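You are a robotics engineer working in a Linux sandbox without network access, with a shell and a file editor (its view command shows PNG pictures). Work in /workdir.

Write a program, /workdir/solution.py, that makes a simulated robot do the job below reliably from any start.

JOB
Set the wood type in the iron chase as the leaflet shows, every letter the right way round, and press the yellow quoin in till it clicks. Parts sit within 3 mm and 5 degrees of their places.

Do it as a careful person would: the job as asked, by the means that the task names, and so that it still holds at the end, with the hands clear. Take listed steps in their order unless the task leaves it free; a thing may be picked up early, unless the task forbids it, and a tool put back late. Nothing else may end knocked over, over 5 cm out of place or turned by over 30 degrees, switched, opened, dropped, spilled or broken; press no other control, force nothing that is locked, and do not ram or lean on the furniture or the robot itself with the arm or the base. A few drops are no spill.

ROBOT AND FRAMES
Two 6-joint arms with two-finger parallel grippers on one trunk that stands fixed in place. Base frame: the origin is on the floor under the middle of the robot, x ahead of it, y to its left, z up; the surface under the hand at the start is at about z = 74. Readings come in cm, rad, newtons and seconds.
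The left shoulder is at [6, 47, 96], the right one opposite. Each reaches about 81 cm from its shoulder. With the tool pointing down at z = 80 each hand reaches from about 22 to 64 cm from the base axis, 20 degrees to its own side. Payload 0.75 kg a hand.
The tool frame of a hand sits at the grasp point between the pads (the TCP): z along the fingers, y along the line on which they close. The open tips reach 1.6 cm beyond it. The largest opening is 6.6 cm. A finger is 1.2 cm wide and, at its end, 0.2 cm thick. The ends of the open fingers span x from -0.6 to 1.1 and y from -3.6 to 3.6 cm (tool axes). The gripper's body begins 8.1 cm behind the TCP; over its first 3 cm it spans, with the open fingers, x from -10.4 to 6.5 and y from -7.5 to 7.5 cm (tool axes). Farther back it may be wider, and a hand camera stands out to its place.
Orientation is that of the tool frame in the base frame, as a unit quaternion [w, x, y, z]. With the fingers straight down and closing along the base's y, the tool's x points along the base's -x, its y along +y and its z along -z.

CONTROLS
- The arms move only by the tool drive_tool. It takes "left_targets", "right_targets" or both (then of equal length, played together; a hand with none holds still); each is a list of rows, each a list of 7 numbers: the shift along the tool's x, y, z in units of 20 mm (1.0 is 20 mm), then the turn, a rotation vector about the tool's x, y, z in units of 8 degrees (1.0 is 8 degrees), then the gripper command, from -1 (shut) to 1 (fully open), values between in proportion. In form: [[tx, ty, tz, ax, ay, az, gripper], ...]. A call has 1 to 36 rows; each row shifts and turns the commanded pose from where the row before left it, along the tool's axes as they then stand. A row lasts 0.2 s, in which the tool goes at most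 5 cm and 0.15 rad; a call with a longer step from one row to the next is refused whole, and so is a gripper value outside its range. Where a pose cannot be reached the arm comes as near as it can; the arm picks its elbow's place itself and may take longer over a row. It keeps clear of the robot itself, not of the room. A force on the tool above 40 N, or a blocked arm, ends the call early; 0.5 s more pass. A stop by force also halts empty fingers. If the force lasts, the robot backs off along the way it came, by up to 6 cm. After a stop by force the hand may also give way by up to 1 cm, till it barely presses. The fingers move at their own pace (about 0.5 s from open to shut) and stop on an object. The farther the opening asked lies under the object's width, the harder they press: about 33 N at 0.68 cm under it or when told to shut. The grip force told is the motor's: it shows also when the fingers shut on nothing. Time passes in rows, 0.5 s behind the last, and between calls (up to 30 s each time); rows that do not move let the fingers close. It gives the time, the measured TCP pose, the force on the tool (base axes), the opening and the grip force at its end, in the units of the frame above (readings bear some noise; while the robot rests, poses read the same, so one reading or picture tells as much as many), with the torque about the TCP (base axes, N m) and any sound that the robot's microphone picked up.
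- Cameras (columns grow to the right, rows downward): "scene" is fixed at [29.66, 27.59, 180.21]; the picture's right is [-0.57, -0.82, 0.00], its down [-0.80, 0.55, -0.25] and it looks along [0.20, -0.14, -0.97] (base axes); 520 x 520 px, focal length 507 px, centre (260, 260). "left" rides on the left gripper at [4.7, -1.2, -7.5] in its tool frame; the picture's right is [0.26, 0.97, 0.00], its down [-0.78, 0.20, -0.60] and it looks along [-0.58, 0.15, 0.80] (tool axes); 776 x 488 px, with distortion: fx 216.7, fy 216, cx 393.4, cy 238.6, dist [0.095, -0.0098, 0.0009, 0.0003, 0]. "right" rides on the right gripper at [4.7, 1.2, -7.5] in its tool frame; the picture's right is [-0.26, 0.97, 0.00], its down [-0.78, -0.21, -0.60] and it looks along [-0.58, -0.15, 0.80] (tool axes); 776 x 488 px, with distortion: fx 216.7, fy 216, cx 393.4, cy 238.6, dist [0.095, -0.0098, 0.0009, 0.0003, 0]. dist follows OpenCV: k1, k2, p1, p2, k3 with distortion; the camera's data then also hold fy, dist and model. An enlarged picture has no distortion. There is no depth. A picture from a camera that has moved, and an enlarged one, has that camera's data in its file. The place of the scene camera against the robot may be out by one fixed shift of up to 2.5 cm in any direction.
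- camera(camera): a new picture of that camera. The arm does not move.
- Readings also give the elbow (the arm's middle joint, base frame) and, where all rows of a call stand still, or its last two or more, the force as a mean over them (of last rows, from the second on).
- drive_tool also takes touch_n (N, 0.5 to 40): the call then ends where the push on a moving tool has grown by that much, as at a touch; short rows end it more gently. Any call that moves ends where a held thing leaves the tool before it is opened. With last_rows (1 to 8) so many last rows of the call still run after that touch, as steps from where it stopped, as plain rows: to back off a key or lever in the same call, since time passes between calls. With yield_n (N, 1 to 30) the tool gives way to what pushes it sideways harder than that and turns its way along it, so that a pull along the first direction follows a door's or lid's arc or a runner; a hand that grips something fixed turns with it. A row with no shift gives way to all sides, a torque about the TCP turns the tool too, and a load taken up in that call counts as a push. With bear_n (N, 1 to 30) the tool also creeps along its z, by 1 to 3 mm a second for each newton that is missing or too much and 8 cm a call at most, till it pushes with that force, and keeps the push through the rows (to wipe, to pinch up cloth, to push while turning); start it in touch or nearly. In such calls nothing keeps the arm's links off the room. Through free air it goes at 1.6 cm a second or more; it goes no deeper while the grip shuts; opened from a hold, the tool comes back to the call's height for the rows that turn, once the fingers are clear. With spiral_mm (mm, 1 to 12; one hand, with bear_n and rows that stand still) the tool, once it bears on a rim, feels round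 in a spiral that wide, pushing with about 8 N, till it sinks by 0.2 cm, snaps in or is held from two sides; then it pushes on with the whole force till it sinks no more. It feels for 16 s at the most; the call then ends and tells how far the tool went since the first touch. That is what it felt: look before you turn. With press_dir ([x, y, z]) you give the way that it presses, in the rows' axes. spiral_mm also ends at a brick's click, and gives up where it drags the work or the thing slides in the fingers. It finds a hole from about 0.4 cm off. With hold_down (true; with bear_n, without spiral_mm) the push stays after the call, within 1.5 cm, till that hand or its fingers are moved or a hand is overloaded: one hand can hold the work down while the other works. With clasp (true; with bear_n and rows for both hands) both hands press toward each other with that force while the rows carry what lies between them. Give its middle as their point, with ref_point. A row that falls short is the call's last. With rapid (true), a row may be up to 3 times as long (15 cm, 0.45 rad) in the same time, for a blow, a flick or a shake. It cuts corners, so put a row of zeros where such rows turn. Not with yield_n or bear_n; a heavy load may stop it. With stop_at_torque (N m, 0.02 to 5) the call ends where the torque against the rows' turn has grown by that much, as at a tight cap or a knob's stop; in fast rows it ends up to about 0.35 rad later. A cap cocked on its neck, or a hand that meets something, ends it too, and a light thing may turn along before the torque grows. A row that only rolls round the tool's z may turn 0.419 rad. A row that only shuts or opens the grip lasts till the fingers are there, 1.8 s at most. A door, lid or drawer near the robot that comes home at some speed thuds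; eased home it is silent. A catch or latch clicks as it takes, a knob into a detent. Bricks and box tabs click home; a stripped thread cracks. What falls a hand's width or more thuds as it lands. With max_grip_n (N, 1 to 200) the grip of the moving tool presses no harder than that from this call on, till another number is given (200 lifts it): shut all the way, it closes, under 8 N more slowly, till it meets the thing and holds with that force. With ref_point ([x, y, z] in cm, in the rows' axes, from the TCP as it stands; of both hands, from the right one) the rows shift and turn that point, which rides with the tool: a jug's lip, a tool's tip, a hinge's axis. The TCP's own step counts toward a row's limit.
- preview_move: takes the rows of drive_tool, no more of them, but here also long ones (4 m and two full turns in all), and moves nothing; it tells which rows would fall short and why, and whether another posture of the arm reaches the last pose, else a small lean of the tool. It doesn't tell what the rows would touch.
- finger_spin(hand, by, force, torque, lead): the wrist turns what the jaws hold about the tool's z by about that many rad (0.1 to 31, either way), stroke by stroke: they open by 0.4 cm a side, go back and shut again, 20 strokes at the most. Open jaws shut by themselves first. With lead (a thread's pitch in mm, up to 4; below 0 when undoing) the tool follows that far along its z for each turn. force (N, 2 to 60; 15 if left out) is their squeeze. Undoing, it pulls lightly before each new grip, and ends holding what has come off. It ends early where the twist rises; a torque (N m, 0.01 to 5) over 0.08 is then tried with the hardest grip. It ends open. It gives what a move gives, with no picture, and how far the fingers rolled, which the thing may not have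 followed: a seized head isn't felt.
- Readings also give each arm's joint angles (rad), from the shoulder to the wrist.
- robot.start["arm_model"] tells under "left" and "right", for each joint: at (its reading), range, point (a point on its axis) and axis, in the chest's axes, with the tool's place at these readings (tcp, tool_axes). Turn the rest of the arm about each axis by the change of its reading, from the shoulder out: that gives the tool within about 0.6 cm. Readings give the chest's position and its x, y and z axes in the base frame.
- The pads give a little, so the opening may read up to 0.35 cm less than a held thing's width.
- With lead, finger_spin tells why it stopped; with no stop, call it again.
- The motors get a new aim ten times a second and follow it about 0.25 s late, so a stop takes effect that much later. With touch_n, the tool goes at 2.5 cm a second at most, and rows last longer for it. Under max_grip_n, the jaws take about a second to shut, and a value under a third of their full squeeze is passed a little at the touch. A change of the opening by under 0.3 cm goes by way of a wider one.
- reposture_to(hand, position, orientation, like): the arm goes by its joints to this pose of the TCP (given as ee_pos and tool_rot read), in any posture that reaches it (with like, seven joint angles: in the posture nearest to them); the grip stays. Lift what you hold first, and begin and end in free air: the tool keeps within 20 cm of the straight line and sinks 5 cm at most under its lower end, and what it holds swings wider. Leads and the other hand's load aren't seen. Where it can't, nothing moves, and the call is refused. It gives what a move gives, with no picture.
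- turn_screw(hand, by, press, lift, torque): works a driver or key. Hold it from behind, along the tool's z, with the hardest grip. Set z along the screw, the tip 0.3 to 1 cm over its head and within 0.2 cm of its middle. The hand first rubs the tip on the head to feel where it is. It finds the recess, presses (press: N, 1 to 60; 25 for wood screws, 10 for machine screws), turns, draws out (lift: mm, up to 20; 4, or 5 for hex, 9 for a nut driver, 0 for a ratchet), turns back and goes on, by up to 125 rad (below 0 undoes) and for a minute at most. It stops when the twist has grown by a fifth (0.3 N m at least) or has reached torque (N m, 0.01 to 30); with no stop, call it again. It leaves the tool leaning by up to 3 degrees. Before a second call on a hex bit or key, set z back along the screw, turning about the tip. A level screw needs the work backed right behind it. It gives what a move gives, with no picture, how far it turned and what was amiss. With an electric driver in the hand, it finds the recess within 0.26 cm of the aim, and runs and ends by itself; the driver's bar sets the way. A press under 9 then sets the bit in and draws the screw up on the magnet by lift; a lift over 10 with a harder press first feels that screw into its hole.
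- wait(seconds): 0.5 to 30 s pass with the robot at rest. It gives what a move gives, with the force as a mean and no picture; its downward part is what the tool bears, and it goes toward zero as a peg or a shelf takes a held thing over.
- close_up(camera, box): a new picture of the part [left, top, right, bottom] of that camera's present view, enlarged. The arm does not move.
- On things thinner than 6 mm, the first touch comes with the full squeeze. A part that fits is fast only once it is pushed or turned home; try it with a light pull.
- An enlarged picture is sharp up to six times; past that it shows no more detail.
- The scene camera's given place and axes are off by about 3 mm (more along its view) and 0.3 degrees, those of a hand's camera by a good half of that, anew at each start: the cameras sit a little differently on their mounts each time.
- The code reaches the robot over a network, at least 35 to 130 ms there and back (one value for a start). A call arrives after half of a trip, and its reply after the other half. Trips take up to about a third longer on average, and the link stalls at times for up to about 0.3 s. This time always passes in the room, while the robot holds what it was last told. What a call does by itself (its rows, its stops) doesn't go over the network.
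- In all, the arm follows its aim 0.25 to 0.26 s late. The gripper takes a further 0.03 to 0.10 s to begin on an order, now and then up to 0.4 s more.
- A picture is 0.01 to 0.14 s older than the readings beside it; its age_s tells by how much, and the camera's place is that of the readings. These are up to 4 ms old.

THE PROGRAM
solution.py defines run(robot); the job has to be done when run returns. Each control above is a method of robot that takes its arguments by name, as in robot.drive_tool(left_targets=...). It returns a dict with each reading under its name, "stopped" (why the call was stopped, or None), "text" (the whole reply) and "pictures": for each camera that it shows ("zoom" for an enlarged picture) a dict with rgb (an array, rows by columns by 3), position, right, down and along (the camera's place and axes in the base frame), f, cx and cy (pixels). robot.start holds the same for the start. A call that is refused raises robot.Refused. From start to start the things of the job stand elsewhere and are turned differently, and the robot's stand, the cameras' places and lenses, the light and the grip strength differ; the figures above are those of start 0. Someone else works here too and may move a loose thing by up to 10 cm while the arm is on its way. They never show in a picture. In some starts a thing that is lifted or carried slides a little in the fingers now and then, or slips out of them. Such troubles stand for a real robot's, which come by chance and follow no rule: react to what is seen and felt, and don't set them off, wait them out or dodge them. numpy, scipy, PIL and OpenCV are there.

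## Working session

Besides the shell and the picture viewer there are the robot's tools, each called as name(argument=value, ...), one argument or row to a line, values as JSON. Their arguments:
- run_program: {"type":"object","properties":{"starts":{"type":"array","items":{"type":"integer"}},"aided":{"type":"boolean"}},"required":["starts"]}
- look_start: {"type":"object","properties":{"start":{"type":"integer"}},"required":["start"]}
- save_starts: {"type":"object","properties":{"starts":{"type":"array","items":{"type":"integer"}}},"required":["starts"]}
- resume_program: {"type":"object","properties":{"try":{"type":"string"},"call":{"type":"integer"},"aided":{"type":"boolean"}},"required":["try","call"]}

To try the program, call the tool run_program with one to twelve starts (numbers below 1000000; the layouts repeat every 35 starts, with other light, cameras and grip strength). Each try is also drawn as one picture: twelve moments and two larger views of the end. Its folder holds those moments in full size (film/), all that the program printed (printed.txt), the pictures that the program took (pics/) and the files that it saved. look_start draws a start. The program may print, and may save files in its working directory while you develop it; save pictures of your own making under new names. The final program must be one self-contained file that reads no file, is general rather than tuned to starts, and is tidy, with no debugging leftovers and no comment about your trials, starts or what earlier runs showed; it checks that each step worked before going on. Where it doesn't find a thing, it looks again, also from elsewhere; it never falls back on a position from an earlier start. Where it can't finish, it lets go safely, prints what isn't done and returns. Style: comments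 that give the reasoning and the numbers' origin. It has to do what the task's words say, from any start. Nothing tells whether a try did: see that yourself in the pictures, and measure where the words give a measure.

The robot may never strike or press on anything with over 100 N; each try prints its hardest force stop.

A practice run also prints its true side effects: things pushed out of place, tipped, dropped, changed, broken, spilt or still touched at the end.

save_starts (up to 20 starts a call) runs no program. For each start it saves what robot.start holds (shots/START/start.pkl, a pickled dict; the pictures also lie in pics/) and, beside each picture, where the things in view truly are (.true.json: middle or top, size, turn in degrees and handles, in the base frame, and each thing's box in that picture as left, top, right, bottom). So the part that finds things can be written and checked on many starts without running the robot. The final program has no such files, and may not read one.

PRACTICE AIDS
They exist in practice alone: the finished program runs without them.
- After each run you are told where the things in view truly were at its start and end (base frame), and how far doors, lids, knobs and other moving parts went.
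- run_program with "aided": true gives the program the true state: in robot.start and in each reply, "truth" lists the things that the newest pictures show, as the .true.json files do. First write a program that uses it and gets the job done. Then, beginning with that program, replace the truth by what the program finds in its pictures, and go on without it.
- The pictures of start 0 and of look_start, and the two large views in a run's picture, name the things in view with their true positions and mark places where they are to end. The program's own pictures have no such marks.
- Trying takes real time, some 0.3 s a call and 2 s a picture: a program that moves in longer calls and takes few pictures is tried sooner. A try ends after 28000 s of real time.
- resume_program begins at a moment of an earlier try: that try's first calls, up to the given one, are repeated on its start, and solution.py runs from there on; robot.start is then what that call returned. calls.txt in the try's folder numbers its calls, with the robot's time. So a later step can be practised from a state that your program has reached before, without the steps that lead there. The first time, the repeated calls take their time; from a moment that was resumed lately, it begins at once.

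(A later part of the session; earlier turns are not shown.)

```bash
cd /workdir; cat src/a_geometry.py src/b_things.py
```

```text
import itertools

import cv2
import numpy as np
from scipy.spatial.transform import Rotation

# ======================================================================================
# Geometry. Poses are 4 x 4 matrices; most helpers also take stacks of them.
# ======================================================================================

EX, EY, EZ = np.eye(3)
DEG = np.pi / 180
SIGNS = np.array(list(itertools.product((-1, 1), repeat=3)))


def rot(vector):
    vector = np.array(vector, float)
    return Rotation.from_rotvec(vector.reshape(-1, 3)).as_matrix().reshape(vector.shape + (3,))


def rotvec(R):
    return Rotation.from_matrix(R.reshape(-1, 3, 3)).as_rotvec().reshape(R.shape[:-1])


def length(v):
    return np.linalg.norm(v, axis=-1)


def unit(v):
    return v / np.maximum(length(v), 1e-9)[..., None]


def pose(p=(0, 0, 0), R=np.eye(3)):
    T = np.zeros(np.broadcast_shapes(np.shape(p)[:-1], R.shape[:-2]) + (4, 4))
    T[..., :3, :3], T[..., :3, 3], T[..., 3, 3] = R, p, 1
    return T


def inv(T):
    R = T[..., :3, :3].swapaxes(-1, -2)
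    return pose(-(R @ T[..., :3, 3:])[..., 0], R)


def apply(T, points):
    points = np.asarray(points)
    if T.ndim == 2:
        return points @ T[:3, :3].T + T[:3, 3]
    return points @ T[..., :3, :3].swapaxes(-1, -2) + T[..., None, :3, 3]


def shifted(T, shift):
    return pose(T[..., :3, 3] + shift, T[..., :3, :3])


def turned(T, turn, about):
    return pose(about, rot(turn)) @ shifted(T, -np.asarray(about, float))


def moved(T, step):
    """T after a shift step[:3] and a turn step[3:] about its own origin, in world axes."""
    return pose(T[:3, 3] + step[:3], rot(step[3:]) @ T[:3, :3])


def offset(T, T0):
    """The step that takes T0 to T."""
    return np.r_[T[:3, 3] - T0[:3, 3], rotvec(T[:3, :3] @ T0[:3, :3].T)]


def turn_between(a, b):
    """The rotation vector that takes the direction a to b."""
    axis = np.cross(a, b)
    return unit(axis) * np.arctan2(length(axis), np.dot(a, b))


def box_distance(points, half):
    """Signed distance of points from a box about the origin."""
    d = np.abs(points) - half
    return length(np.maximum(d, 0)) + np.minimum(d.max(-1), 0)


# ======================================================================================
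# The things of the job. The world frame has its origin on the mat where the middle of the
# chase lies at first, x toward the red bar and z up. Sizes (cm) were measured in pictures.
# ======================================================================================

UNKNOWN, TABLE, MAT, RIM, IRON, IRON_SIDE, BED, RED, YELLOW, WOOD, INK, BROWN, HAND = range(13)
PALETTE = np.array([
    (100, 100, 100), (115, 115, 115), (62, 95, 72), (195, 155, 105), (88, 88, 90), (35, 35, 36),
    (165, 165, 165), (165, 60, 60), (210, 170, 65), (175, 125, 72), (66, 62, 60), (125, 84, 60),
    (30, 30, 30)])

MAT_HEIGHT = 74.9                       # above the floor: the table and a board of 0.9
TABLE_Z, BED_Z, WALL_Z = -0.9, 0.3, 1.5
BOARD = (-20.5, 11.5, -32.0, 32.0)      # x from, x to, y from, y to
INNER_X, INNER_Y, WALL = 7.7, 8.3, 1.38  # half sizes of the chase's opening; its wall's width
BLOCK_DEPTH, BLOCK_HEIGHT, RELIEF = 3.4, 2.3, 0.3
STRIP = (1.7, 16.4, 1.15)
QUOIN, KNOB = (1.6, 16.4, 1.1), (1.1, 3.2, 1.1)
BEVEL = 0.02                            # rounded edges make a block look this much smaller
QUOIN_X = -6.85                         # the middle of the yellow band

# The leaflet's rows as the robot sees them, from the far wall on and from left to right.
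ROWS = ("YRREM", "*DNA*", "THGIRB")

# For each block: its width, then the outline of its (mirrored) letter and of the holes in
# it, as pairs of right and up in 0.1 mm.
LETTERS = {
    "A": (3.6, "-158 -149 -99 -149 -79 -96 79 -96 99 -149 158 -149 43 149 -43 149", "-56 -41 0 104 56 -41"),
    "B": (2.9, "123 -149 123 149 -17 149 -93 110 -93 15 -120 -6 -120 -110 -46 -149",
          "66 39 -5 39 -36 63 -10 93 66 93", "66 -92 -29 -92 -64 -76 -64 -46 -38 -18 66 -18"),
    "D": (2.8, "117 -149 117 149 -39 149 -117 108 -117 -108 -39 -149",
          "61 -93 -33 -93 -61 -69 -61 69 -33 93 61 93"),
    "E": (2.7, "113 -149 113 149 -111 149 -111 93 56 93 56 28 -75 28 -75 -28 56 -28 56 -93 -111 -93 -111 -149"),
    "G": (3.1, "-131 66 -78 66 -32 93 31 93 76 66 76 -62 30 -92 -25 -92 -71 -71 -71 -47 3 -47 3 10 -131 10 "
               "-131 -103 -43 -149 43 -149 131 -100 131 100 43 149 -43 149 -131 108"),
    "H": (3.25, "-139 -149 -84 -149 -84 -29 84 -29 84 -149 139 -149 139 149 84 149 84 29 -84 29 -84 149 -139 149"),
    "I": (1.6, "-28 -149 28 -149 28 149 -28 149"),
    "M": (4.4, "-198 -149 -141 -149 -141 78 0 -82 141 78 141 -149 198 -149 198 149 122 149 0 5 -122 149 -198 149"),
    "N": (3.2, "-139 -149 -75 -149 81 55 81 -149 139 -149 139 149 75 149 -81 -55 -81 149 -139 149"),
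    "R": (3.0, "127 -149 127 149 -48 149 -125 109 -123 5 -45 -33 -136 -149 -69 -149 31 -33 72 -33 72 -149",
          "72 24 -35 24 -71 42 -71 74 -38 93 72 93"),
    "T": (2.55, "-27 -149 27 -149 27 92 105 92 105 149 -105 149 -105 92 -27 92"),
    "Y": (3.3, "-28 -149 28 -149 28 -17 146 149 84 149 0 29 -84 149 -146 149 -28 -17"),
    "*": (3.4, "149 0 66 27 105 105 27 66 0 149 -27 66 -105 105 -66 27 -149 0 -66 -27 -105 -105 -27 -66 "
               "0 -149 27 -66 105 -105 66 -27"),
}
# How many turns about the vertical leave a part looking the same.
FOLD = {"H": 2, "I": 2, "N": 2, "*": 4, "strip": 2, "quoin": 2}


def rect(x0, x1, y0, y1):
    return [(x0, y0), (x1, y0), (x1, y1), (x0, y1)]


def centred(size):
    return rect(-size[0] / 2, size[0] / 2, -size[1] / 2, size[1] / 2)


def level(loops, z, colour):
    """One level face. An outline runs counter-clockwise and a hole clockwise."""
    return [([[(x, y, z) for x, y in loop] for loop in loops], colour)]


def prism(loops, z0, z1, colour, side=None):
    faces = level(loops, z1, colour) + level([loop[::-1] for loop in loops], z0, colour)
    for loop in loops:
        for a, b in zip(loop, loop[1:] + loop[:1]):
            faces.append(([[(*a, z0), (*b, z0), (*b, z1), (*a, z1)]], side or colour))
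    return faces


class Shape:
    """Coloured flat faces, with points along their edges for finding them in a picture."""

    def __init__(self, faces, spacing=0.2):
        self.loops = [[np.array(loop, float) for loop in loops] for loops, _ in faces]
        self.colours = np.array([colour for _, colour in faces])
        outlines = [loops[0] for loops in self.loops]
        self.normals = unit(np.array([np.cross(v, np.roll(v, -1, 0)).sum(0) for v in outlines]))
        self.anchors = np.array([v[0] for v in outlines])
        low, high = np.vstack(outlines).min(0), np.vstack(outlines).max(0)
        self.corners = (low + high + SIGNS * (high - low)) / 2
        edges = []
        for face, loops in enumerate(self.loops):
            for loop in loops:
                for a, b in zip(loop, np.roll(loop, -1, 0)):
                    n = max(1, round(length(b - a) / spacing))
                    edges += [(*(a + (b - a) * (k + 0.5) / n), *unit(b - a), face) for k in range(n)]
        edges = np.array(edges)
        self.points, self.directions = edges[:, :3], edges[:, 3:6]
        self.faces = edges[:, 6].astype(int)


class Body:
    def __init__(self, shape, T):
        self.shape, self.T = shape, T


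class Kind:
    """One sort of part. Its frame is in the middle of its box, with the axes of the world
    when it lies at its place. boxes holds the middle and half size of each solid piece."""

    def __init__(self, name):
        self.name, self.fold = name, FOLD.get(name, 1)
        self.long = name not in LETTERS
        self.marks = []
        if self.long:
            size, self.colour = (STRIP, BROWN) if name == "strip" else (QUOIN, YELLOW)
        else:
            width, *outlines = LETTERS[name]
            size, self.colour = (BLOCK_DEPTH, width, BLOCK_HEIGHT - RELIEF), WOOD
            pairs = [np.array(text.split(), float).reshape(-1, 2) / 100 for text in outlines]
            self.marks, rise = [[(up, -right) for right, up in loop] for loop in pairs], RELIEF
        if name == "quoin":
            self.marks, rise = [centred(KNOB)], KNOB[2]
        self.half = np.array(size) / 2
        top = self.half[2]
        faces = prism([centred(2 * (self.half - BEVEL * (not self.long)))], -top, top, self.colour)
        self.boxes = [(np.zeros(3), self.half)]
        if self.marks:
            faces += prism(self.marks, top, top + rise, RED if name == "*" else INK)
            self.boxes.append((EZ * (top + rise / 2), np.r_[np.abs(self.marks[0]).max(0), rise / 2]))
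        self.shape = Shape(faces)
        self.corners = np.vstack([middle + SIGNS * half for middle, half in self.boxes])
        # A bare strip is also the same upside down.
        self.likes = [rot(EZ * 2 * np.pi * k / self.fold) for k in range(self.fold)]
        if name == "strip":
            self.likes += [R @ rot(EY * np.pi) for R in self.likes]

    def bottom(self, T):
        return apply(T, self.corners)[..., 2].min(-1)

    def top(self, T):
        return apply(T, self.corners)[..., 2].max(-1)


KINDS = {name: Kind(name) for name in (*LETTERS, "strip", "quoin")}
BLOCKS = [KINDS[name] for name in LETTERS]


class Place:
    """Where a part belongs. step is the leaflet's order of rows, strips and quoin."""

    def __init__(self, name, x, y, step):
        self.kind, self.step = KINDS[name], step
        self.in_chase = pose((x, y, BED_Z + self.kind.half[2]))

    @property
    def T(self):
        return CHASE.T @ self.in_chase


def lay_out_places():
    places, x = [], INNER_X
    for number, row in enumerate(ROWS):
        if number:
            places.append(Place("strip", x - STRIP[0] / 2, 0, 2 * number - 1))
            x -= STRIP[0]
        y = STRIP[1] / 2
        for letter in row:
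            width = LETTERS[letter][0]
            places.append(Place(letter, x - BLOCK_DEPTH / 2, y - width / 2, 2 * number))
            y -= width
        x -= BLOCK_DEPTH
    return places + [Place("quoin", QUOIN_X, 0, 5)]


OPENING, CHASE_OUTLINE = centred((2 * INNER_X, 2 * INNER_Y)), centred((2 * (INNER_X + WALL), 2 * (INNER_Y + WALL)))

# The table and the mat on its board stay where they are. The chase lies loose on the mat.
BENCH = Body(Shape(level([rect(-60, 60, -90, 90)], TABLE_Z, TABLE)
                   + prism([rect(*BOARD)], TABLE_Z, -0.02, RIM)
                   + level([rect(*np.add(BOARD, (0.38, -0.38, 0.36, -0.36)))], 0, MAT), spacing=0.4), pose())
CHASE = Body(Shape(prism([CHASE_OUTLINE, OPENING[::-1]], 0, WALL_Z - 0.03, IRON, IRON_SIDE)
                   + level([OPENING], BED_Z, BED)
                   + level([rect(8.0, 8.8, -5.0, 5.0)], WALL_Z - 0.02, RED)
                   + level([rect(-7.44, -6.26, -7.87, 7.87)], BED_Z + 0.02, YELLOW), spacing=0.3), pose())

# A finger in the tool's frame, with the inner side of its tip at y = 0. Each cross-section
# holds z, x from, x to, inner y and outer y.
FINGER = ((1.68, -0.1, 0.94, 0.0, 0.15), (-3.15, -1.78, 1.94, 0.46, 2.17), (-4.6, -2.6, 2.6, 0.47, 2.45),
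          (-5.4, -2.8, 2.85, 0.48, 2.5), (-8.1, -2.1, 2.1, 0.5, 2.55))
TIP, TIP_HALF = np.array([0.42, 0, 1.68]), 0.52      # between the fingers' ends; half their width


def finger_rings(side):
    return np.array([[(x, side * y, z) for x, y in rect(*extent)[::side]] for z, *extent in FINGER])


def build_finger(side):
    rings = finger_rings(side)
    faces = [[rings[0]]]
    for u, v in zip(rings, rings[1:]):
        faces += [[[u[i], u[i - 1], v[i - 1], v[i]]] for i in range(4)]
    shape = Shape([(loops, HAND) for loops in faces], spacing=0.07)
    # Only the ends are known well enough to be sought in a picture.
    end = shape.points[:, 2] > -1.2
    shape.points, shape.directions, shape.faces = shape.points[end], shape.directions[end], shape.faces[end]
    return shape


FINGER_SHAPES = {side: build_finger(side) for side in (1, -1)}


def fingers(tool, gap):
    return [Body(shape, tool @ pose(EY * side * gap / 2)) for side, shape in FINGER_SHAPES.items()]


def hand_outline():
    """Points on the fingers' edges and on the rail, camera and bracket behind them, and for each
    point which way it goes as the fingers open."""
    points, sides = [], []
    for z in TIP[2] - np.array([0, 0.35, 0.7, 1.1, 1.6, 2.2, 3.0, 3.9, 4.8, 6.3, 7.1, 8.4]):
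        x0, x1, inner, outer = (np.interp(-z, -np.array(FINGER)[:, 0], column) for column in np.array(FINGER).T[1:])
        for side in (1, -1):
            points += [(x, side * y, z) for x, y in rect(x0, x1, inner, outer) + [((x0 + x1) / 2, outer)]]
            sides += [side] * 5
    points += [(x, y, -8.1) for x in (-1.9, 1.9) for y in np.linspace(-7.5, 7.5, 9)]
    points += [(x, y, z) for x, z in ((4.7, -7.2), (6.5, -8.2), (6.5, -9.6), (-6.0, -9.4), (-8.1, -9.5),
                                      (-10.2, -9.75), (-11.4, -12.4)) for y in (-2.5, 0, 2.5)]
    return np.array(points), np.outer(sides + [0] * (len(points) - len(sides)), EY / 2)


HAND_OUTLINE = hand_outline()


def hand_points(gap):
    return HAND_OUTLINE[0] + np.multiply.outer(gap, HAND_OUTLINE[1])


class Leaflet:
    """The leaflet stands on the table and leans back. T is the middle of its lower edge."""
    WIDTH, SLOPE = 42.0, 0.4

    def __init__(self, T):
        self.T = T

    def depth(self, points):
        """How far points lie behind its face; beside it, less the farther off they are."""
        x, y, z = np.moveaxis(apply(inv(self.T), points), -1, 0)
        return x - self.SLOPE * z - 3 * np.maximum(np.abs(y) - self.WIDTH / 2 - 1.0, 0)


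def grid_points():
    """Points on the mat's printed lines, between the crossings, and the lines' directions."""
    cells = [(i, j) for i in range(-10, 5) for j in range(-15, 16)]
    points = np.array([(i + 0.5, j, 0) for i, j in cells] + [(i + 1, j - 0.5, 0) for i, j in cells])
    return points * 2.003 + 0.515 * EY, np.repeat([EX, EY], len(cells), 0)


PLACES, GRID = lay_out_places(), grid_points()


def beyond_opening(points):
    """How far points lie outside the chase's opening, seen from above."""
    local = (np.asarray(points)[..., :2] - CHASE.T[:2, 3]) @ CHASE.T[:2, :2]
    return (np.abs(local) - (INNER_X, INNER_Y)).max(-1)


def ground(x, y, margin=0.0):
    """The height of the bare bench and chase; raised areas count as wider by margin."""
    beyond = beyond_opening((x, y))
    if beyond < WALL + margin:
        return BED_Z if beyond < -margin else WALL_Z
    on_board = BOARD[0] - margin < x < BOARD[1] + margin and abs(y) < BOARD[3] + margin
    return 0.0 if on_board else TABLE_Z
```

```bash
cd /workdir; cat src/c_vision.py src/d_search.py
```

```text
# ======================================================================================
# Vision. The known shapes are drawn as a camera should see them, the drawn edges are
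# sought in the real picture, and the poses are changed till the two agree.
# ======================================================================================

def chroma(rgb):
    """Red against green, green against blue, and a little brightness, all as logarithms:
    shade and a colour cast then add the same amount to both sides of an edge."""
    logs = np.log(np.asarray(rgb, np.float32) + 10)
    return logs @ np.array([[1, 0, 0], [-1, 1, 0.2], [0, -1, 0]], np.float32)


HUES = chroma(PALETTE)


class View:
    """A picture without distortion, and the pose T of its camera."""

    def __init__(self, rgb, f, centre, T):
        self.rgb, self.f, self.centre, self.T = rgb.astype(np.float32), f, np.array(centre), T
        self.height, self.width = rgb.shape[:2]
        self.hue = chroma(cv2.GaussianBlur(self.rgb, (0, 0), 0.7))

    @classmethod
    def of(cls, picture):
        U, _, V = np.linalg.svd(np.stack([picture[k] for k in ("right", "down", "along")], 1))
        centre = (picture["cx"] - 0.5, picture["cy"] - 0.5)
        return cls(picture["rgb"], picture["f"], centre, pose(picture["position"], U @ V))

    def pixels(self, points):
        local = apply(inv(self.T), points)
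        return self.f * local[..., :2] / np.maximum(local[..., 2:], 1e-3) + self.centre

    def shows(self, points, margin=3):
        uv = self.pixels(points)
        return (uv > margin).all(-1) & (uv < (self.width - 1 - margin, self.height - 1 - margin)).all(-1)

    def scale(self, point):
        """Pixels for each cm at a point."""
        return self.f / max(apply(inv(self.T), point)[2], 1.0)

    def window(self, point, scale, size):
        """A square picture, size cm wide, as if the camera looked straight at a point."""
        local = apply(inv(self.T), point)
        R, f, n = rot(turn_between(EZ, local)), scale * length(local), round(size * scale)
        rays = np.dstack([*np.meshgrid(*[(np.arange(n) - (n - 1) / 2) / f] * 2), np.ones((n, n))]) @ R.T
        rgb = cv2.GaussianBlur(self.rgb, (0, 0), max(0.35 * self.scale(point) / scale, 0.1))
        rgb = sample(rgb, self.f * rays[..., :2] / np.maximum(rays[..., 2:], 1e-3) + self.centre)
        return View(rgb, f, [(n - 1) / 2] * 2, self.T @ pose(R=R))

    def ground_map(self, image, z, step):
        """An image of this view, laid flat on the height z: rows go with x, columns with y."""
        xs, ys = np.arange(AREA[0], AREA[1], step), np.arange(AREA[2], AREA[3], step)
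        points = np.dstack([*np.meshgrid(xs, ys, indexing="ij"), np.full((len(xs), len(ys)), z)])
        return np.where(self.shows(points, 0), sample(image, self.pixels(points)), 0), points


def sample(image, uv):
    return cv2.remap(image, uv.astype(np.float32), None, cv2.INTER_LINEAR, borderMode=cv2.BORDER_REPLICATE)


def clip_loop(loop, planes):
    for plane in planes:
        side = loop @ plane
        if (side < 0).any():
            kept = []
            for i in range(len(loop)):
                if (side[i - 1] < 0) != (side[i] < 0):
                    kept.append(loop[i - 1] + (loop[i] - loop[i - 1]) * side[i - 1] / (side[i - 1] - side[i]))
                if side[i] >= 0:
                    kept.append(loop[i])
            loop = np.array(kept).reshape(-1, 3)
    return loop


def fill(image, loops, value):
    cv2.fillPoly(image, [np.round(loop * 16).astype(np.int32) for loop in loops], value, shift=4)


class Drawing:
    """For each pixel of a view: which body should show, in which colour, and one over its depth."""

    def __init__(self, view, bodies):
        w, h, f, (cx, cy) = view.width, view.height, view.f, view.centre
        self.bodies = list(bodies)
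        self.owner, self.colour = np.full((h, w), -1, np.int8), np.full((h, w), UNKNOWN, np.int8)
        self.near = np.full((h, w), 1e-6, np.float32)
        planes = np.array([(f, 0, cx + 2), (-f, 0, w + 2 - cx), (0, f, cy + 2), (0, -f, h + 2 - cy)])
        xs, ys = np.float32((np.arange(w) - cx) / f), np.float32((np.arange(h) - cy) / f)
        to_camera = inv(view.T)
        for number, body in enumerate(self.bodies):
            shape, T = body.shape, to_camera @ body.T
            outside = apply(T, shape.corners) @ planes.T < 0
            if outside.all(0).any():
                continue
            normals = shape.normals @ T[:3, :3].T
            distances = (normals * apply(T, shape.anchors)).sum(1)
            for i in np.nonzero(distances < -1e-6)[0]:
                loops = [clip_loop(apply(T, loop), planes[outside.any(0)]) for loop in shape.loops[i]]
                loops = [f * v[:, :2] / np.maximum(v[:, 2:], 1e-6) + (cx, cy) for v in loops if len(v) > 2]
                if not loops:
                    continue
                x0, y0 = np.maximum(loops[0].min(0), 0).astype(int)
                x1, y1 = np.minimum(loops[0].max(0) + 2, (w, h)).astype(int)
                if x1 <= x0 or y1 <= y0:
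                    continue
                mask, box = np.zeros((y1 - y0, x1 - x0), np.uint8), np.s_[y0:y1, x0:x1]
                fill(mask, [loop - (x0, y0) for loop in loops], 1)
                a, b, c = np.float32(normals[i] / distances[i])
                near = a * xs[x0:x1] + (b * ys[y0:y1, None] + c)
                mask = (mask > 0) & (near > self.near[box])
                np.copyto(self.near[box], near, where=mask)
                np.copyto(self.owner[box], number, where=mask)
                np.copyto(self.colour[box], int(shape.colours[i]), where=mask)

    def at(self, uv):
        """Owner, colour and depth at these pixels."""
        h, w = self.owner.shape
        x, y = np.clip(np.round(uv).astype(int), 0, (w - 1, h - 1)).T
        return self.owner[y, x], self.colour[y, x], 1 / self.near[y, x]


class Edges:
    """Points of a body, the normals of their edges in the picture, and where they were seen."""

    def __init__(self, body, points, normals, seen, found):
        self.body, self.points, self.normals, self.seen, self.found = body, points, normals, seen, found

    def misfit(self, view):
        """Distances in pixels, and how they change as the body and as the camera moves."""
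        world = apply(self.body.T, self.points)
        local = apply(inv(view.T), world)
        xy = local[:, :2] / local[:, 2:]
        error = ((view.f * xy + view.centre - self.seen) * self.normals).sum(1)
        slope = view.f / local[:, 2:] * np.c_[self.normals, -(self.normals * xy).sum(1)] @ view.T[:3, :3].T
        return (error, np.c_[slope, np.cross(world - self.body.T[:3, 3], slope)],
                -np.c_[slope, np.cross(world - view.T[:3, 3], slope)])

    def matches(self, view):
        """Which points were seen where they belong: within 0.6 mm, or 1.2 pixels if that is more."""
        error, slope, _ = self.misfit(view)
        return self.found & (np.abs(error) < np.maximum(1.2, 0.06 * length(slope[:, :3])))


def project_edges(view, points, directions):
    uv = view.pixels(points)
    along = unit(view.pixels(points + 0.01 * directions) - uv)
    return uv, np.c_[-along[:, 1], along[:, 0]], apply(inv(view.T), points)[:, 2]


def profiles(image, uv, normals, steps):
    """The picture across each edge, as a mean over three lines against its grain."""
    across = uv[:, None] + steps[:, None] * normals[:, None]
    along = 1.2 * np.c_[-normals[:, 1], normals[:, 0]][:, None]
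    return (sample(image, across - along) + sample(image, across) + sample(image, across + along)) / 3


def summit(values, best):
    """The place of each row's peak near the column best, to a fraction of a column."""
    best = np.clip(best, 1, values.shape[1] - 2)
    a, b, c = (values[np.arange(len(best)), best + k] for k in (-1, 0, 1))
    return best + np.clip(0.5 * (a - c) / np.minimum(a - 2 * b + c, -1e-6), -1, 1)


def find_edges(view, drawing, body, reach):
    """Seeks the body's edges that should show a change of colour, within reach pixels."""
    shape, number = body.shape, drawing.bodies.index(body)
    if not view.shows(apply(body.T, shape.points[::10])).any():
        return None
    eye = apply(inv(body.T), view.T[:3, 3])
    use = ((eye - shape.points) * shape.normals[shape.faces]).sum(1) > 0
    use &= view.shows(apply(body.T, shape.points))
    points, inside = shape.points[use], shape.colours[shape.faces[use]]
    uv, normals, depth = project_edges(view, apply(body.T, points), shape.directions[use] @ body.T[:3, :3].T)
    slack = 0.05 + 5 * depth / view.f
    owner, colour, drawn = drawing.at(uv - 1.6 * normals)
    use = (owner == number) & (colour == inside) & (drawn > depth - slack)
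    owner, outside, drawn = drawing.at(uv + 1.6 * normals)
    use &= (owner == number) | (drawn > depth - slack * np.where(np.isin(outside, (MAT, TABLE)), 1, 0.3))
    change = HUES[outside] - HUES[inside]
    use &= (length(change) > 0.12) & ((outside != HAND) | (inside == HAND)) & (outside != UNKNOWN)
    if not use.any():
        return None
    points, uv, normals, change = points[use], uv[use], normals[use], change[use]
    # The expected change of hue picks the edge, nearer ones first ...
    hue = profiles(view.hue, uv, normals, np.arange(-reach - 3, reach + 4.0))
    rise = np.einsum("nkc,nc->nk", hue[:, 4:] - hue[:, :-4], change / length(change)[:, None] ** 2)
    steps = np.arange(-reach - 1, reach + 2.0)
    best = np.argmax(np.minimum(rise, 0.5 + 0.3 * rise) * (1 - 0.5 * (steps / (reach + 1)) ** 2), 1)
    found = (rise[np.arange(len(best)), best] > 0.15) & (np.abs(steps[best]) <= reach)
    seen = uv + (summit(rise, best) + steps[0])[:, None] * normals
    # ... and brightness, which the cameras render more sharply than hue, places it.
    rgb = profiles(view.rgb, seen, normals, np.arange(-3, 3.1, 0.5))
    rise = length(rgb[:, 3:] - rgb[:, :-3])
    seen += (summit(rise, np.argmax(rise * np.hanning(14)[2:-2], 1)) - 4.5)[:, None] * 0.5 * normals
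    return Edges(body, points, normals, seen, found)


def find_grid(view, drawing, reach):
    """Seeks the mat's thin bright lines, where they lie more than 16 pixels apart."""
    uv, normals, depth = project_edges(view, *GRID)
    use = view.shows(GRID[0]) & (depth < view.f / 8)
    for step in (-reach - 3, 0, reach + 3):
        use &= drawing.at(uv + step * normals)[1] == MAT
    if not use.any():
        return None
    uv, normals = uv[use], normals[use]
    light = 5 * profiles(view.hue, uv, normals, np.arange(-reach - 3, reach + 4.0))[..., 2]
    left, right = light[:, :-4], light[:, 4:]
    ridge = light[:, 2:-2] - 0.5 * (left + right) - 0.3 * np.abs(left - right)
    best = np.argmax(ridge, 1)
    found = (ridge.max(1) > 0.02) & (np.abs(best - reach - 1) <= reach)
    return Edges(BENCH, GRID[0][use], normals, uv + (summit(ridge, best) - reach - 1)[:, None] * normals, found)


UNSEEN = (0.0, 0)


def fit(view, bodies, freedom, reaches, carried=()):
    """Moves what freedom names (bodies, and the view itself with the bodies it carries) till drawing
    and picture agree. freedom gives each one's expected error as a step. Returns for each body in
    sight the share of its edge points that match and their number, and the movers' covariances."""
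    movers = list(freedom)
    starts, seats = [mover.T for mover in movers], [inv(view.T) @ body.T for body in carried]
    prior = 1 / np.concatenate([freedom[mover] for mover in movers]) ** 2
    for reach in reaches:
        drawing = Drawing(view, bodies)
        sought = [body for body in bodies if body in freedom or view in freedom and body is BENCH]
        edges = [find_edges(view, drawing, body, reach) for body in sought]
        if view in freedom and reach <= 5:
            edges.append(find_grid(view, drawing, reach))
        edges = [e for e in edges if e is not None]
        for cut in np.maximum(1.6, 1.3 * reach * 0.65 ** np.arange(4)):
            normal = np.diag(prior)
            pull = -prior * np.concatenate([offset(m.T, T) for m, T in zip(movers, starts)])
            for e in edges:
                error, by_body, by_camera = e.misfit(view)
                # Neighbouring points err alike, so each counts as if it were 1.5 pixels out.
                weight = e.found * np.clip(1 - (error / cut) ** 2, 0, None) ** 2 / 1.5 ** 2
                moving = [(movers.index(m), J) for m, J in ((e.body, by_body), (view, by_camera)) if m in freedom]
                columns = np.concatenate([6 * k + np.arange(6) for k, _ in moving])
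                J = np.hstack([J for _, J in moving])
                normal[np.ix_(columns, columns)] += J.T @ (J * weight[:, None])
                pull[columns] -= J.T @ (weight * error)
            for mover, step in zip(movers, np.linalg.solve(normal, pull).reshape(-1, 6)):
                mover.T = moved(mover.T, step)
        for body, seat in zip(carried, seats):
            body.T = view.T @ seat
    matches = {}
    for e in edges:
        matches[e.body] = np.r_[matches.get(e.body, []), e.matches(view)]
    covariance = np.linalg.inv(normal)
    return ({body: (m.mean(), len(m)) for body, m in matches.items()},
            {m: covariance[6 * k:6 * k + 6, 6 * k:6 * k + 6] for k, m in enumerate(movers)})


def freedom_of(shift, turn, flat=False):
    """Expected errors of a pose in cm and degrees; a flat thing only slides and spins."""
    if flat:
        return np.array([shift, shift, 0.003, 1e-3, 1e-3, turn * DEG])
    return np.array([shift] * 3 + [turn * DEG] * 3)


def aim_view(view, bodies, carried, expected):
    """Brings a view that may be centimetres and degrees out near enough for its edges to be sought. Edges
    look much alike, so this goes by the hues of whole areas, in a small copy of the picture."""
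    small = View(cv2.resize(view.rgb, None, fx=0.25, fy=0.25, interpolation=cv2.INTER_AREA),
                 view.f / 4, (view.centre - 1.5) / 4, view.T)
    clear = cv2.dilate(np.uint8(Drawing(small, carried).owner >= 0), np.ones((5, 5), np.uint8)) == 0
    grid = np.dstack(np.meshgrid(np.arange(small.width), np.arange(small.height)))
    rays = np.dstack([(grid - small.centre) / small.f, np.ones(clear.shape)])

    def compare(blur):
        """The places that should show, and the picture's and the drawing's hues there."""
        drawing = Drawing(small, bodies)
        points = apply(small.T, rays / drawing.near[..., None])
        use = clear & (np.abs(points[..., 0] + 4) < 21) & (np.abs(points[..., 1]) < 45)     # short of the leaflet
        share = cv2.GaussianBlur(np.float32(use), (0, 0), blur)[..., None] + 1e-6
        seen, drawn = (cv2.GaussianBlur(hue[..., :2] * use[..., None], (0, 0), blur) / share
                       for hue in (small.hue, HUES[drawing.colour]))
        return use, points, seen - seen[use].mean(0), drawn - drawn[use].mean(0)

    def settle(T):
        small.T = T
        for blur in (9, 7, 5, 4, 3, 2.5, 2, 1.5, 1.2):
            use, points, seen, drawn = compare(blur)
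            slopes = np.stack(np.gradient((seen + drawn) / 2, axis=(1, 0)), -1)[use].reshape(-1, 2)
            points, error = np.repeat(points[use], 2, 0), (seen - drawn)[use].ravel()
            J = Edges(BENCH, points, slopes, 0, None).misfit(small)[2]
            weight = 1 / (0.1 ** 2 + error ** 2) / (4 * blur ** 2)
            step = np.linalg.solve(J.T @ (J * weight[:, None]) + np.diag(expected ** -2.0),
                                   -J.T @ (weight * error) - offset(small.T, view.T) / expected ** 2)
            small.T = moved(small.T, 1.3 * step)
        return (seen * drawn)[use].sum() / np.sqrt((seen[use] ** 2).sum() * (drawn[use] ** 2).sum()), small.T

    best = settle(view.T)
    for turn in (EX, -EX, EY, -EY):
        if best[0] < 0.9:
            best = max(best, settle(view.T @ pose(R=rot(8 * DEG * turn))), key=lambda result: result[0])
    for body in carried:
        body.T = best[1] @ inv(view.T) @ body.T
    view.T = best[1]
    return best[0]

# ======================================================================================
# Finding parts whose place isn't known.
# ======================================================================================

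AREA = (-26, 34, -66, 66)   # the table from its near edge on, as far as the arms reach
WARM = (RIM, YELLOW, WOOD, BROWN)


class Part(Body):
    def __init__(self, kind, T):
        super().__init__(kind.shape, T)
        self.kind, self.flat, self.pushes = kind, False, 0
        self.failed = []        # the holds on it that didn't work
        self.hidden = False     # whether only a hand's camera has seen it where it lies
        # The shares of its edges and of its colour that matched when it was found, what that was worth
        # against other readings of the picture, and the share of edges at the last close look.
        self.match = self.purity = self.score = self.seen = 0.0

    @property
    def middle(self):
        return self.T[:3, 3]

    def distance(self, points):
        local = apply(inv(self.T), points)
        return np.min([box_distance(local - middle, half) for middle, half in self.kind.boxes], 0)

    def step_from(self, T):
        """The step from the pose T to the nearest of the part's poses that look alike, in T's axes."""
        steps = [offset(inv(T) @ self.T @ pose(R=like), pose()) for like in self.kind.likes]
        return min(steps, key=lambda step: length(step[3:]))


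def warmth(view, drawing, neighbourhood=None):
    """For each pixel, from 1 if it is coloured like wood or the quoin and nothing known accounts for
    that, to -1 if it isn't so coloured. Sunlight and shade tint things as much as half the
    difference between wood and table, so the tint of the bare ground nearby is taken off."""
    tint = (view.hue - HUES[drawing.colour])[..., :2]
    bare = np.isin(drawing.colour, (TABLE, MAT, IRON, BED))
    usual = np.median(tint[bare], 0) if bare.any() else np.zeros(2)
    if neighbourhood:
        coded = np.uint8(np.clip(128 + 150 * np.where(bare[..., None], tint, usual), 0, 255))
        usual = (np.dstack([cv2.medianBlur(coded[..., k].copy(), neighbourhood | 1) for k in (0, 1)]) - 128.0) / 150
    red, yellow = np.moveaxis(view.hue[..., :2] - usual, -1, 0)
    # The two add up to about 0.8 for wood (0.5 in glare) and to 0.1 at most for ink, mat and table;
    # red is far larger than yellow only in the stars.
    warm = np.clip((red + yellow - 0.33) / 0.15, -1, 1)
    warm = np.minimum(warm, np.clip((0.45 - red + yellow) / 0.15, -1, 1))
    known = cv2.dilate(np.uint8(np.isin(drawing.colour, WARM + (RED, INK))), np.ones((3, 3), np.uint8)) > 0
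    hidden = drawing.colour == HAND
    return np.float32(np.where(hidden, 0, np.where(known, np.minimum(warm, 0), warm)))


def stencils(view, kind, poses):
    """For each pose, how much of each pixel would show the colour of the part's body."""
    # The rim round a letter is only 2 mm wide, so it is drawn three times as large and then reduced.
    box = 3 * view.pixels(apply(poses, SIGNS * kind.half)) + 1
    marks = [3 * view.pixels(apply(poses, np.c_[loop, np.full(len(loop), kind.corners[:, 2].max())])) + 1
             for loop in kind.marks]
    facing = ((view.T[:3, 3] - poses[:, :3, 3]) * poses[:, :3, 2]).sum(1) > kind.half[2]
    masks = []
    for k in range(len(poses)):
        mask = np.zeros((3 * view.height, 3 * view.width), np.float32)
        fill(mask, [cv2.convexHull(np.float32(box[k]))], 1)
        if marks and facing[k]:
            fill(mask, [loop[k] for loop in marks], 0)
        masks.append(cv2.resize(mask, (view.width, view.height), interpolation=cv2.INTER_AREA))
    return np.array(masks)


def support(point, others, margin):
    """The height of what a point could rest on: the bench, or a part that is hardly higher than it."""
    height = ground(*point[:2], margin)
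    for other in others:
        top = other.kind.top(other.T)
        if top < point[2] + 0.6 and other.distance(np.r_[point[:2], other.middle[2]]) < margin:
            height = max(height, top)
    return height


def let_rest(part, eye, others):
    """Slides a part along the line of sight, which one picture tells worst, till it rests."""
    for _ in range(2):
        corners = apply(part.T, part.kind.corners)
        lowest = corners[corners[:, 2].argmin()]
        if part.kind.long:
            # A picture from afar hardly shows a bar's slope either: it lies like a beam on the
            # two points, one on each side of its middle, that hold the middle highest.
            axis, steps = unit(part.T[:3, 1] * (1, 1, 0)), np.arange(0.1, part.kind.half[1], 0.4)
            back, front = (np.array([support(part.middle + side * s * axis, others, 0.3) for s in steps])
                           for side in (-1, 1))
            slopes = (front - back[:, None]) / (steps + steps[:, None])
            heights = front - slopes * steps
            best = np.unravel_index(heights.argmax(), heights.shape)
            part.T = turned(part.T, turn_between(part.T[:3, 1], axis + slopes[best] * EZ), part.middle)
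            part.flat = part.flat and abs(slopes[best]) < 0.01
            up = np.abs(part.T[2, :3]).argmax()
            drop = part.middle[2] - part.kind.half[up] - heights[best]
        elif part.flat:
            drop = lowest[2] - support(np.r_[part.middle[:2], lowest[2]], others, 0.3)
        else:
            drop = lowest[2] - support(lowest, others, -0.3)
        ray = part.middle - eye
        part.T = shifted(part.T, -ray * drop / ray[2])


def tilt_of(T):
    """The turn that would lay a part flat on the face that it is nearest to lying on."""
    axis = np.abs(T[2, :3]).argmax()
    return turn_between(T[:3, axis] * np.sign(T[2, axis]), EZ)


def refine(view, part, known, reaches):
    """Fits a part that is roughly in place, first freely, then as lying flat if it nearly does.
    Returns the share of its edge points that match."""
    bodies, others = known + [part], [body for body in known if isinstance(body, Part)]
    part.flat = length(tilt_of(part.T)) < DEG
    let_rest(part, view.T[:3, 3], others)
    fit(view, bodies, {part: freedom_of(0.4, 12, part.kind.long)}, reaches)
    # A block that rests on the board's edge leans by 10 degrees at least.
    part.flat = length(tilt_of(part.T)) < 7 * DEG
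    if part.flat:
        part.T = turned(part.T, tilt_of(part.T), part.middle)
    let_rest(part, view.T[:3, 3], others)
    freedom = freedom_of(0.3, 4, True) if part.flat else freedom_of(0.2, 3) * (1, 1, 0.1, 1, 1, 1)
    return fit(view, bodies, {part: freedom}, reaches[-2:])[0].get(part, UNSEEN)[0]


def coverage(view, warm, part):
    """How much unexplained colour a part would account for, in square cm, less what it would
    add wrongly; and that as a share of its own area."""
    mask = stencils(view, part.kind, part.T[None])[0] > 0.5
    gain = warm[mask].sum()
    return gain / view.scale(part.middle) ** 2, gain / max(np.abs(warm[mask]).sum(), 1)


def spins(turns, step, span=360):
    return np.array([rot(EZ * a * DEG) @ rot(turn) for turn in turns for a in np.arange(0, span, step)])


UPRIGHT = [np.zeros(3)]
ON_SIDE = [EX * np.pi / 2, EX * -np.pi / 2, EY * np.pi / 2, EY * -np.pi / 2, EY * np.pi]
# Blocks that lie on the board's edge lean by up to 30 degrees; the fit makes up for 12.
LEANS = [rot(EZ * a * DEG) @ EX * 21 * DEG for a in range(0, 360, 45)]


def match_block(view, spot, known, kinds, turns, leans):
    """The part of these kinds that best explains the picture near a spot."""
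    scale, size, slide = 7, 7.2, 11     # pixels to the cm, window in cm, and pixels searched each way
    window, wide = view.window(spot, scale, size), view.window(spot, scale, size + 2 * slide / scale)
    warm = warmth(wide, Drawing(wide, known))
    patches = np.lib.stride_tricks.sliding_window_view(warm, window.rgb.shape[:2])
    patches = patches.reshape(-1, window.width ** 2)
    guesses = []
    for kind in kinds:
        upright = spins(turns, 10, 360 / kind.fold if turns is UPRIGHT else 360)
        poses = pose(spot, np.concatenate([rot(lean) @ upright for lean in leans]))
        scores = stencils(window, kind, poses).reshape(len(poses), -1) @ patches.T
        for k in np.argsort(-scores.max(1))[:1 if turns is UPRIGHT else 8]:
            down, right = (np.array(divmod(scores[k].argmax(), 2 * slide + 1)) - slide) / scale
            guesses.append((scores[k].max(), kind, shifted(poses[k], window.T[:3, :3] @ (right, down, 0))))
    guesses.sort(key=lambda guess: -guess[0])
    close = view.window(spot, 18, 12)
    warm, parts = warmth(close, Drawing(close, known)), []
    for score, kind, T in guesses[:3 if turns is UPRIGHT else 10]:
        if score > max(0.7 * guesses[0][0], 0.7 * scale ** 2):
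            part = Part(kind, T)
            part.match = refine(close, part, known, (6, 4, 3))
            gain, part.purity = coverage(close, warm, part)
            part.score = gain * part.match
            parts.append(part)
    return max(parts, key=lambda part: part.score, default=None)


def match_bar(view, T, kind, known):
    """The strip or quoin that best explains the picture near a rough pose."""
    close = view.window(T[:3, 3], 18, 24)
    warm, parts = warmth(close, Drawing(close, known), 150), []
    for roll in (0, 90, -90, 180) if kind.marks else (0, 90):
        part = Part(kind, T @ pose(R=rot(EY * roll * DEG)))
        part.match = refine(close, part, known, (14, 8, 4, 3))
        gain, part.purity = coverage(close, warm, part)
        part.score = gain * part.match
        parts.append(part)
    return max(parts, key=lambda part: part.score)


def best_match(image, points, angles, patches):
    """Slides and turns a pattern of weighted rectangles over a ground map. Returns for each cell the
    best score, from -1 to 1 times the map's values, and the angle that gave it."""
    step = points[1, 0, 0] - points[0, 0, 0]
    n = int(max(length(np.array(outline)).max() for outline, _ in patches) / step) + 1
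    best, which = np.full(image.shape, -np.inf), np.zeros(image.shape)
    for angle in angles:
        kernel = np.zeros((2 * n + 1, 2 * n + 1), np.float32)
        for outline, weight in patches:
            fill(kernel, [(np.array(outline) @ rot(EZ * angle)[:2, :2].T)[:, ::-1] / step + n], weight)
        score = cv2.filter2D(np.float32(image), -1, kernel / np.abs(kernel).sum(), borderType=cv2.BORDER_CONSTANT)
        best, which = np.maximum(score, best), np.where(score > best, angle, which)
    return best, which


def best_pose(image, points, angles, patches):
    best, which = best_match(image, points, angles, patches)
    cell = np.unravel_index(best.argmax(), best.shape)
    return pose(points[cell], rot(EZ * which[cell]))


def green_map(view):
    return view.ground_map(np.clip((np.median(view.hue[..., 0]) - view.hue[..., 0]) / 0.2, 0, 1), 0, 0.5)


def find_mat(view):
    """The rough pose of the world: a green rectangle with a gap in it."""
    return best_pose(*green_map(view), np.arange(-45, 46, 3) * DEG,
                     [(rect(*np.add(BOARD, (-3, 3, -3, 3))), -1), (rect(*BOARD), 1), (CHASE_OUTLINE, -2)])


def find_gap(view):
    """The rough pose of the chase on the mat."""
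    green, points = green_map(view)
    on_mat = (points[..., 0] > BOARD[0]) & (points[..., 0] < BOARD[1]) & (np.abs(points[..., 1]) < BOARD[3])
    return best_pose((green - 0.5) * on_mat, points, np.arange(-44, 45, 2) * DEG,
                     [(1.2 * np.array(CHASE_OUTLINE), 1), (CHASE_OUTLINE, -1)])


def find_leaflet(view):
    """Behind the board, the leaflet's lower edge is a line along which the picture turns brighter."""
    light, points = view.ground_map(view.hue[..., 2], TABLE_Z, 0.25)
    ahead, behind = np.roll(light, 2, 0), np.roll(light, -2, 0)
    rise = np.clip((behind - ahead) / 0.05, 0, 1) * (ahead > 0) * (points[..., 0] > BOARD[1] + 2)
    return Leaflet(best_pose(rise, points, np.arange(-30, 31) * DEG, [(centred((0.5, Leaflet.WIDTH)), 1)]))


def wide_warmth(view, known):
    """For a view of much of the table, in which the light changes over some 12 cm."""
    return warmth(view, Drawing(view, known), min(round(12 * view.f / view.T[2, 3]), 200))


def bar_spots(view, known, kind):
    """Rough poses of long bars of a kind's colour, the likeliest first."""
    step, warm = 0.25, wide_warmth(view, known)
    yellow = view.hue[..., 1] - view.hue[..., 0] - np.median(view.hue[..., 1] - view.hue[..., 0]) > 0.35
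    warm = np.where(yellow == (kind.colour == YELLOW), warm, np.minimum(warm, 0))
    warm, points = view.ground_map(warm, 0.6, step)
    # A bar is warm all along and has cold ground on both sides, unlike a chain of blocks.
    patches = [(centred((width, 2 * kind.half[1])), weight) for width, weight in ((5.0, -0.3), (2.8, 0), (1.5, 1))]
    best, which = best_match(warm, points, np.arange(0, 180, 3) * DEG, patches)
    return [pose(points[k], rot(EZ * which[k])) for k in peaks(best, 0.4, 3 / step)[:6]]


def block_spots(view, known, pale=False):
    """Middles of patches of unexplained wood colour, the largest first. Glare leaves only a pale trace of it."""
    step, warm = 0.25, wide_warmth(view, known)
    warm, points = view.ground_map(np.clip(warm + (1.0 if pale else 0.5), 0, 1) * (warm != 0), 1.0, step)
    amount = cv2.GaussianBlur(warm, (0, 0), 1.1 / step)
    return [points[k] for k in peaks(amount, 0.15, 1.2 / step)]


def peaks(image, least, radius):
    highest = cv2.dilate(image, np.ones((2 * int(radius) + 1,) * 2, np.uint8))
    return sorted(zip(*np.nonzero((image >= highest) & (image > least))), key=lambda k: -image[k])
```

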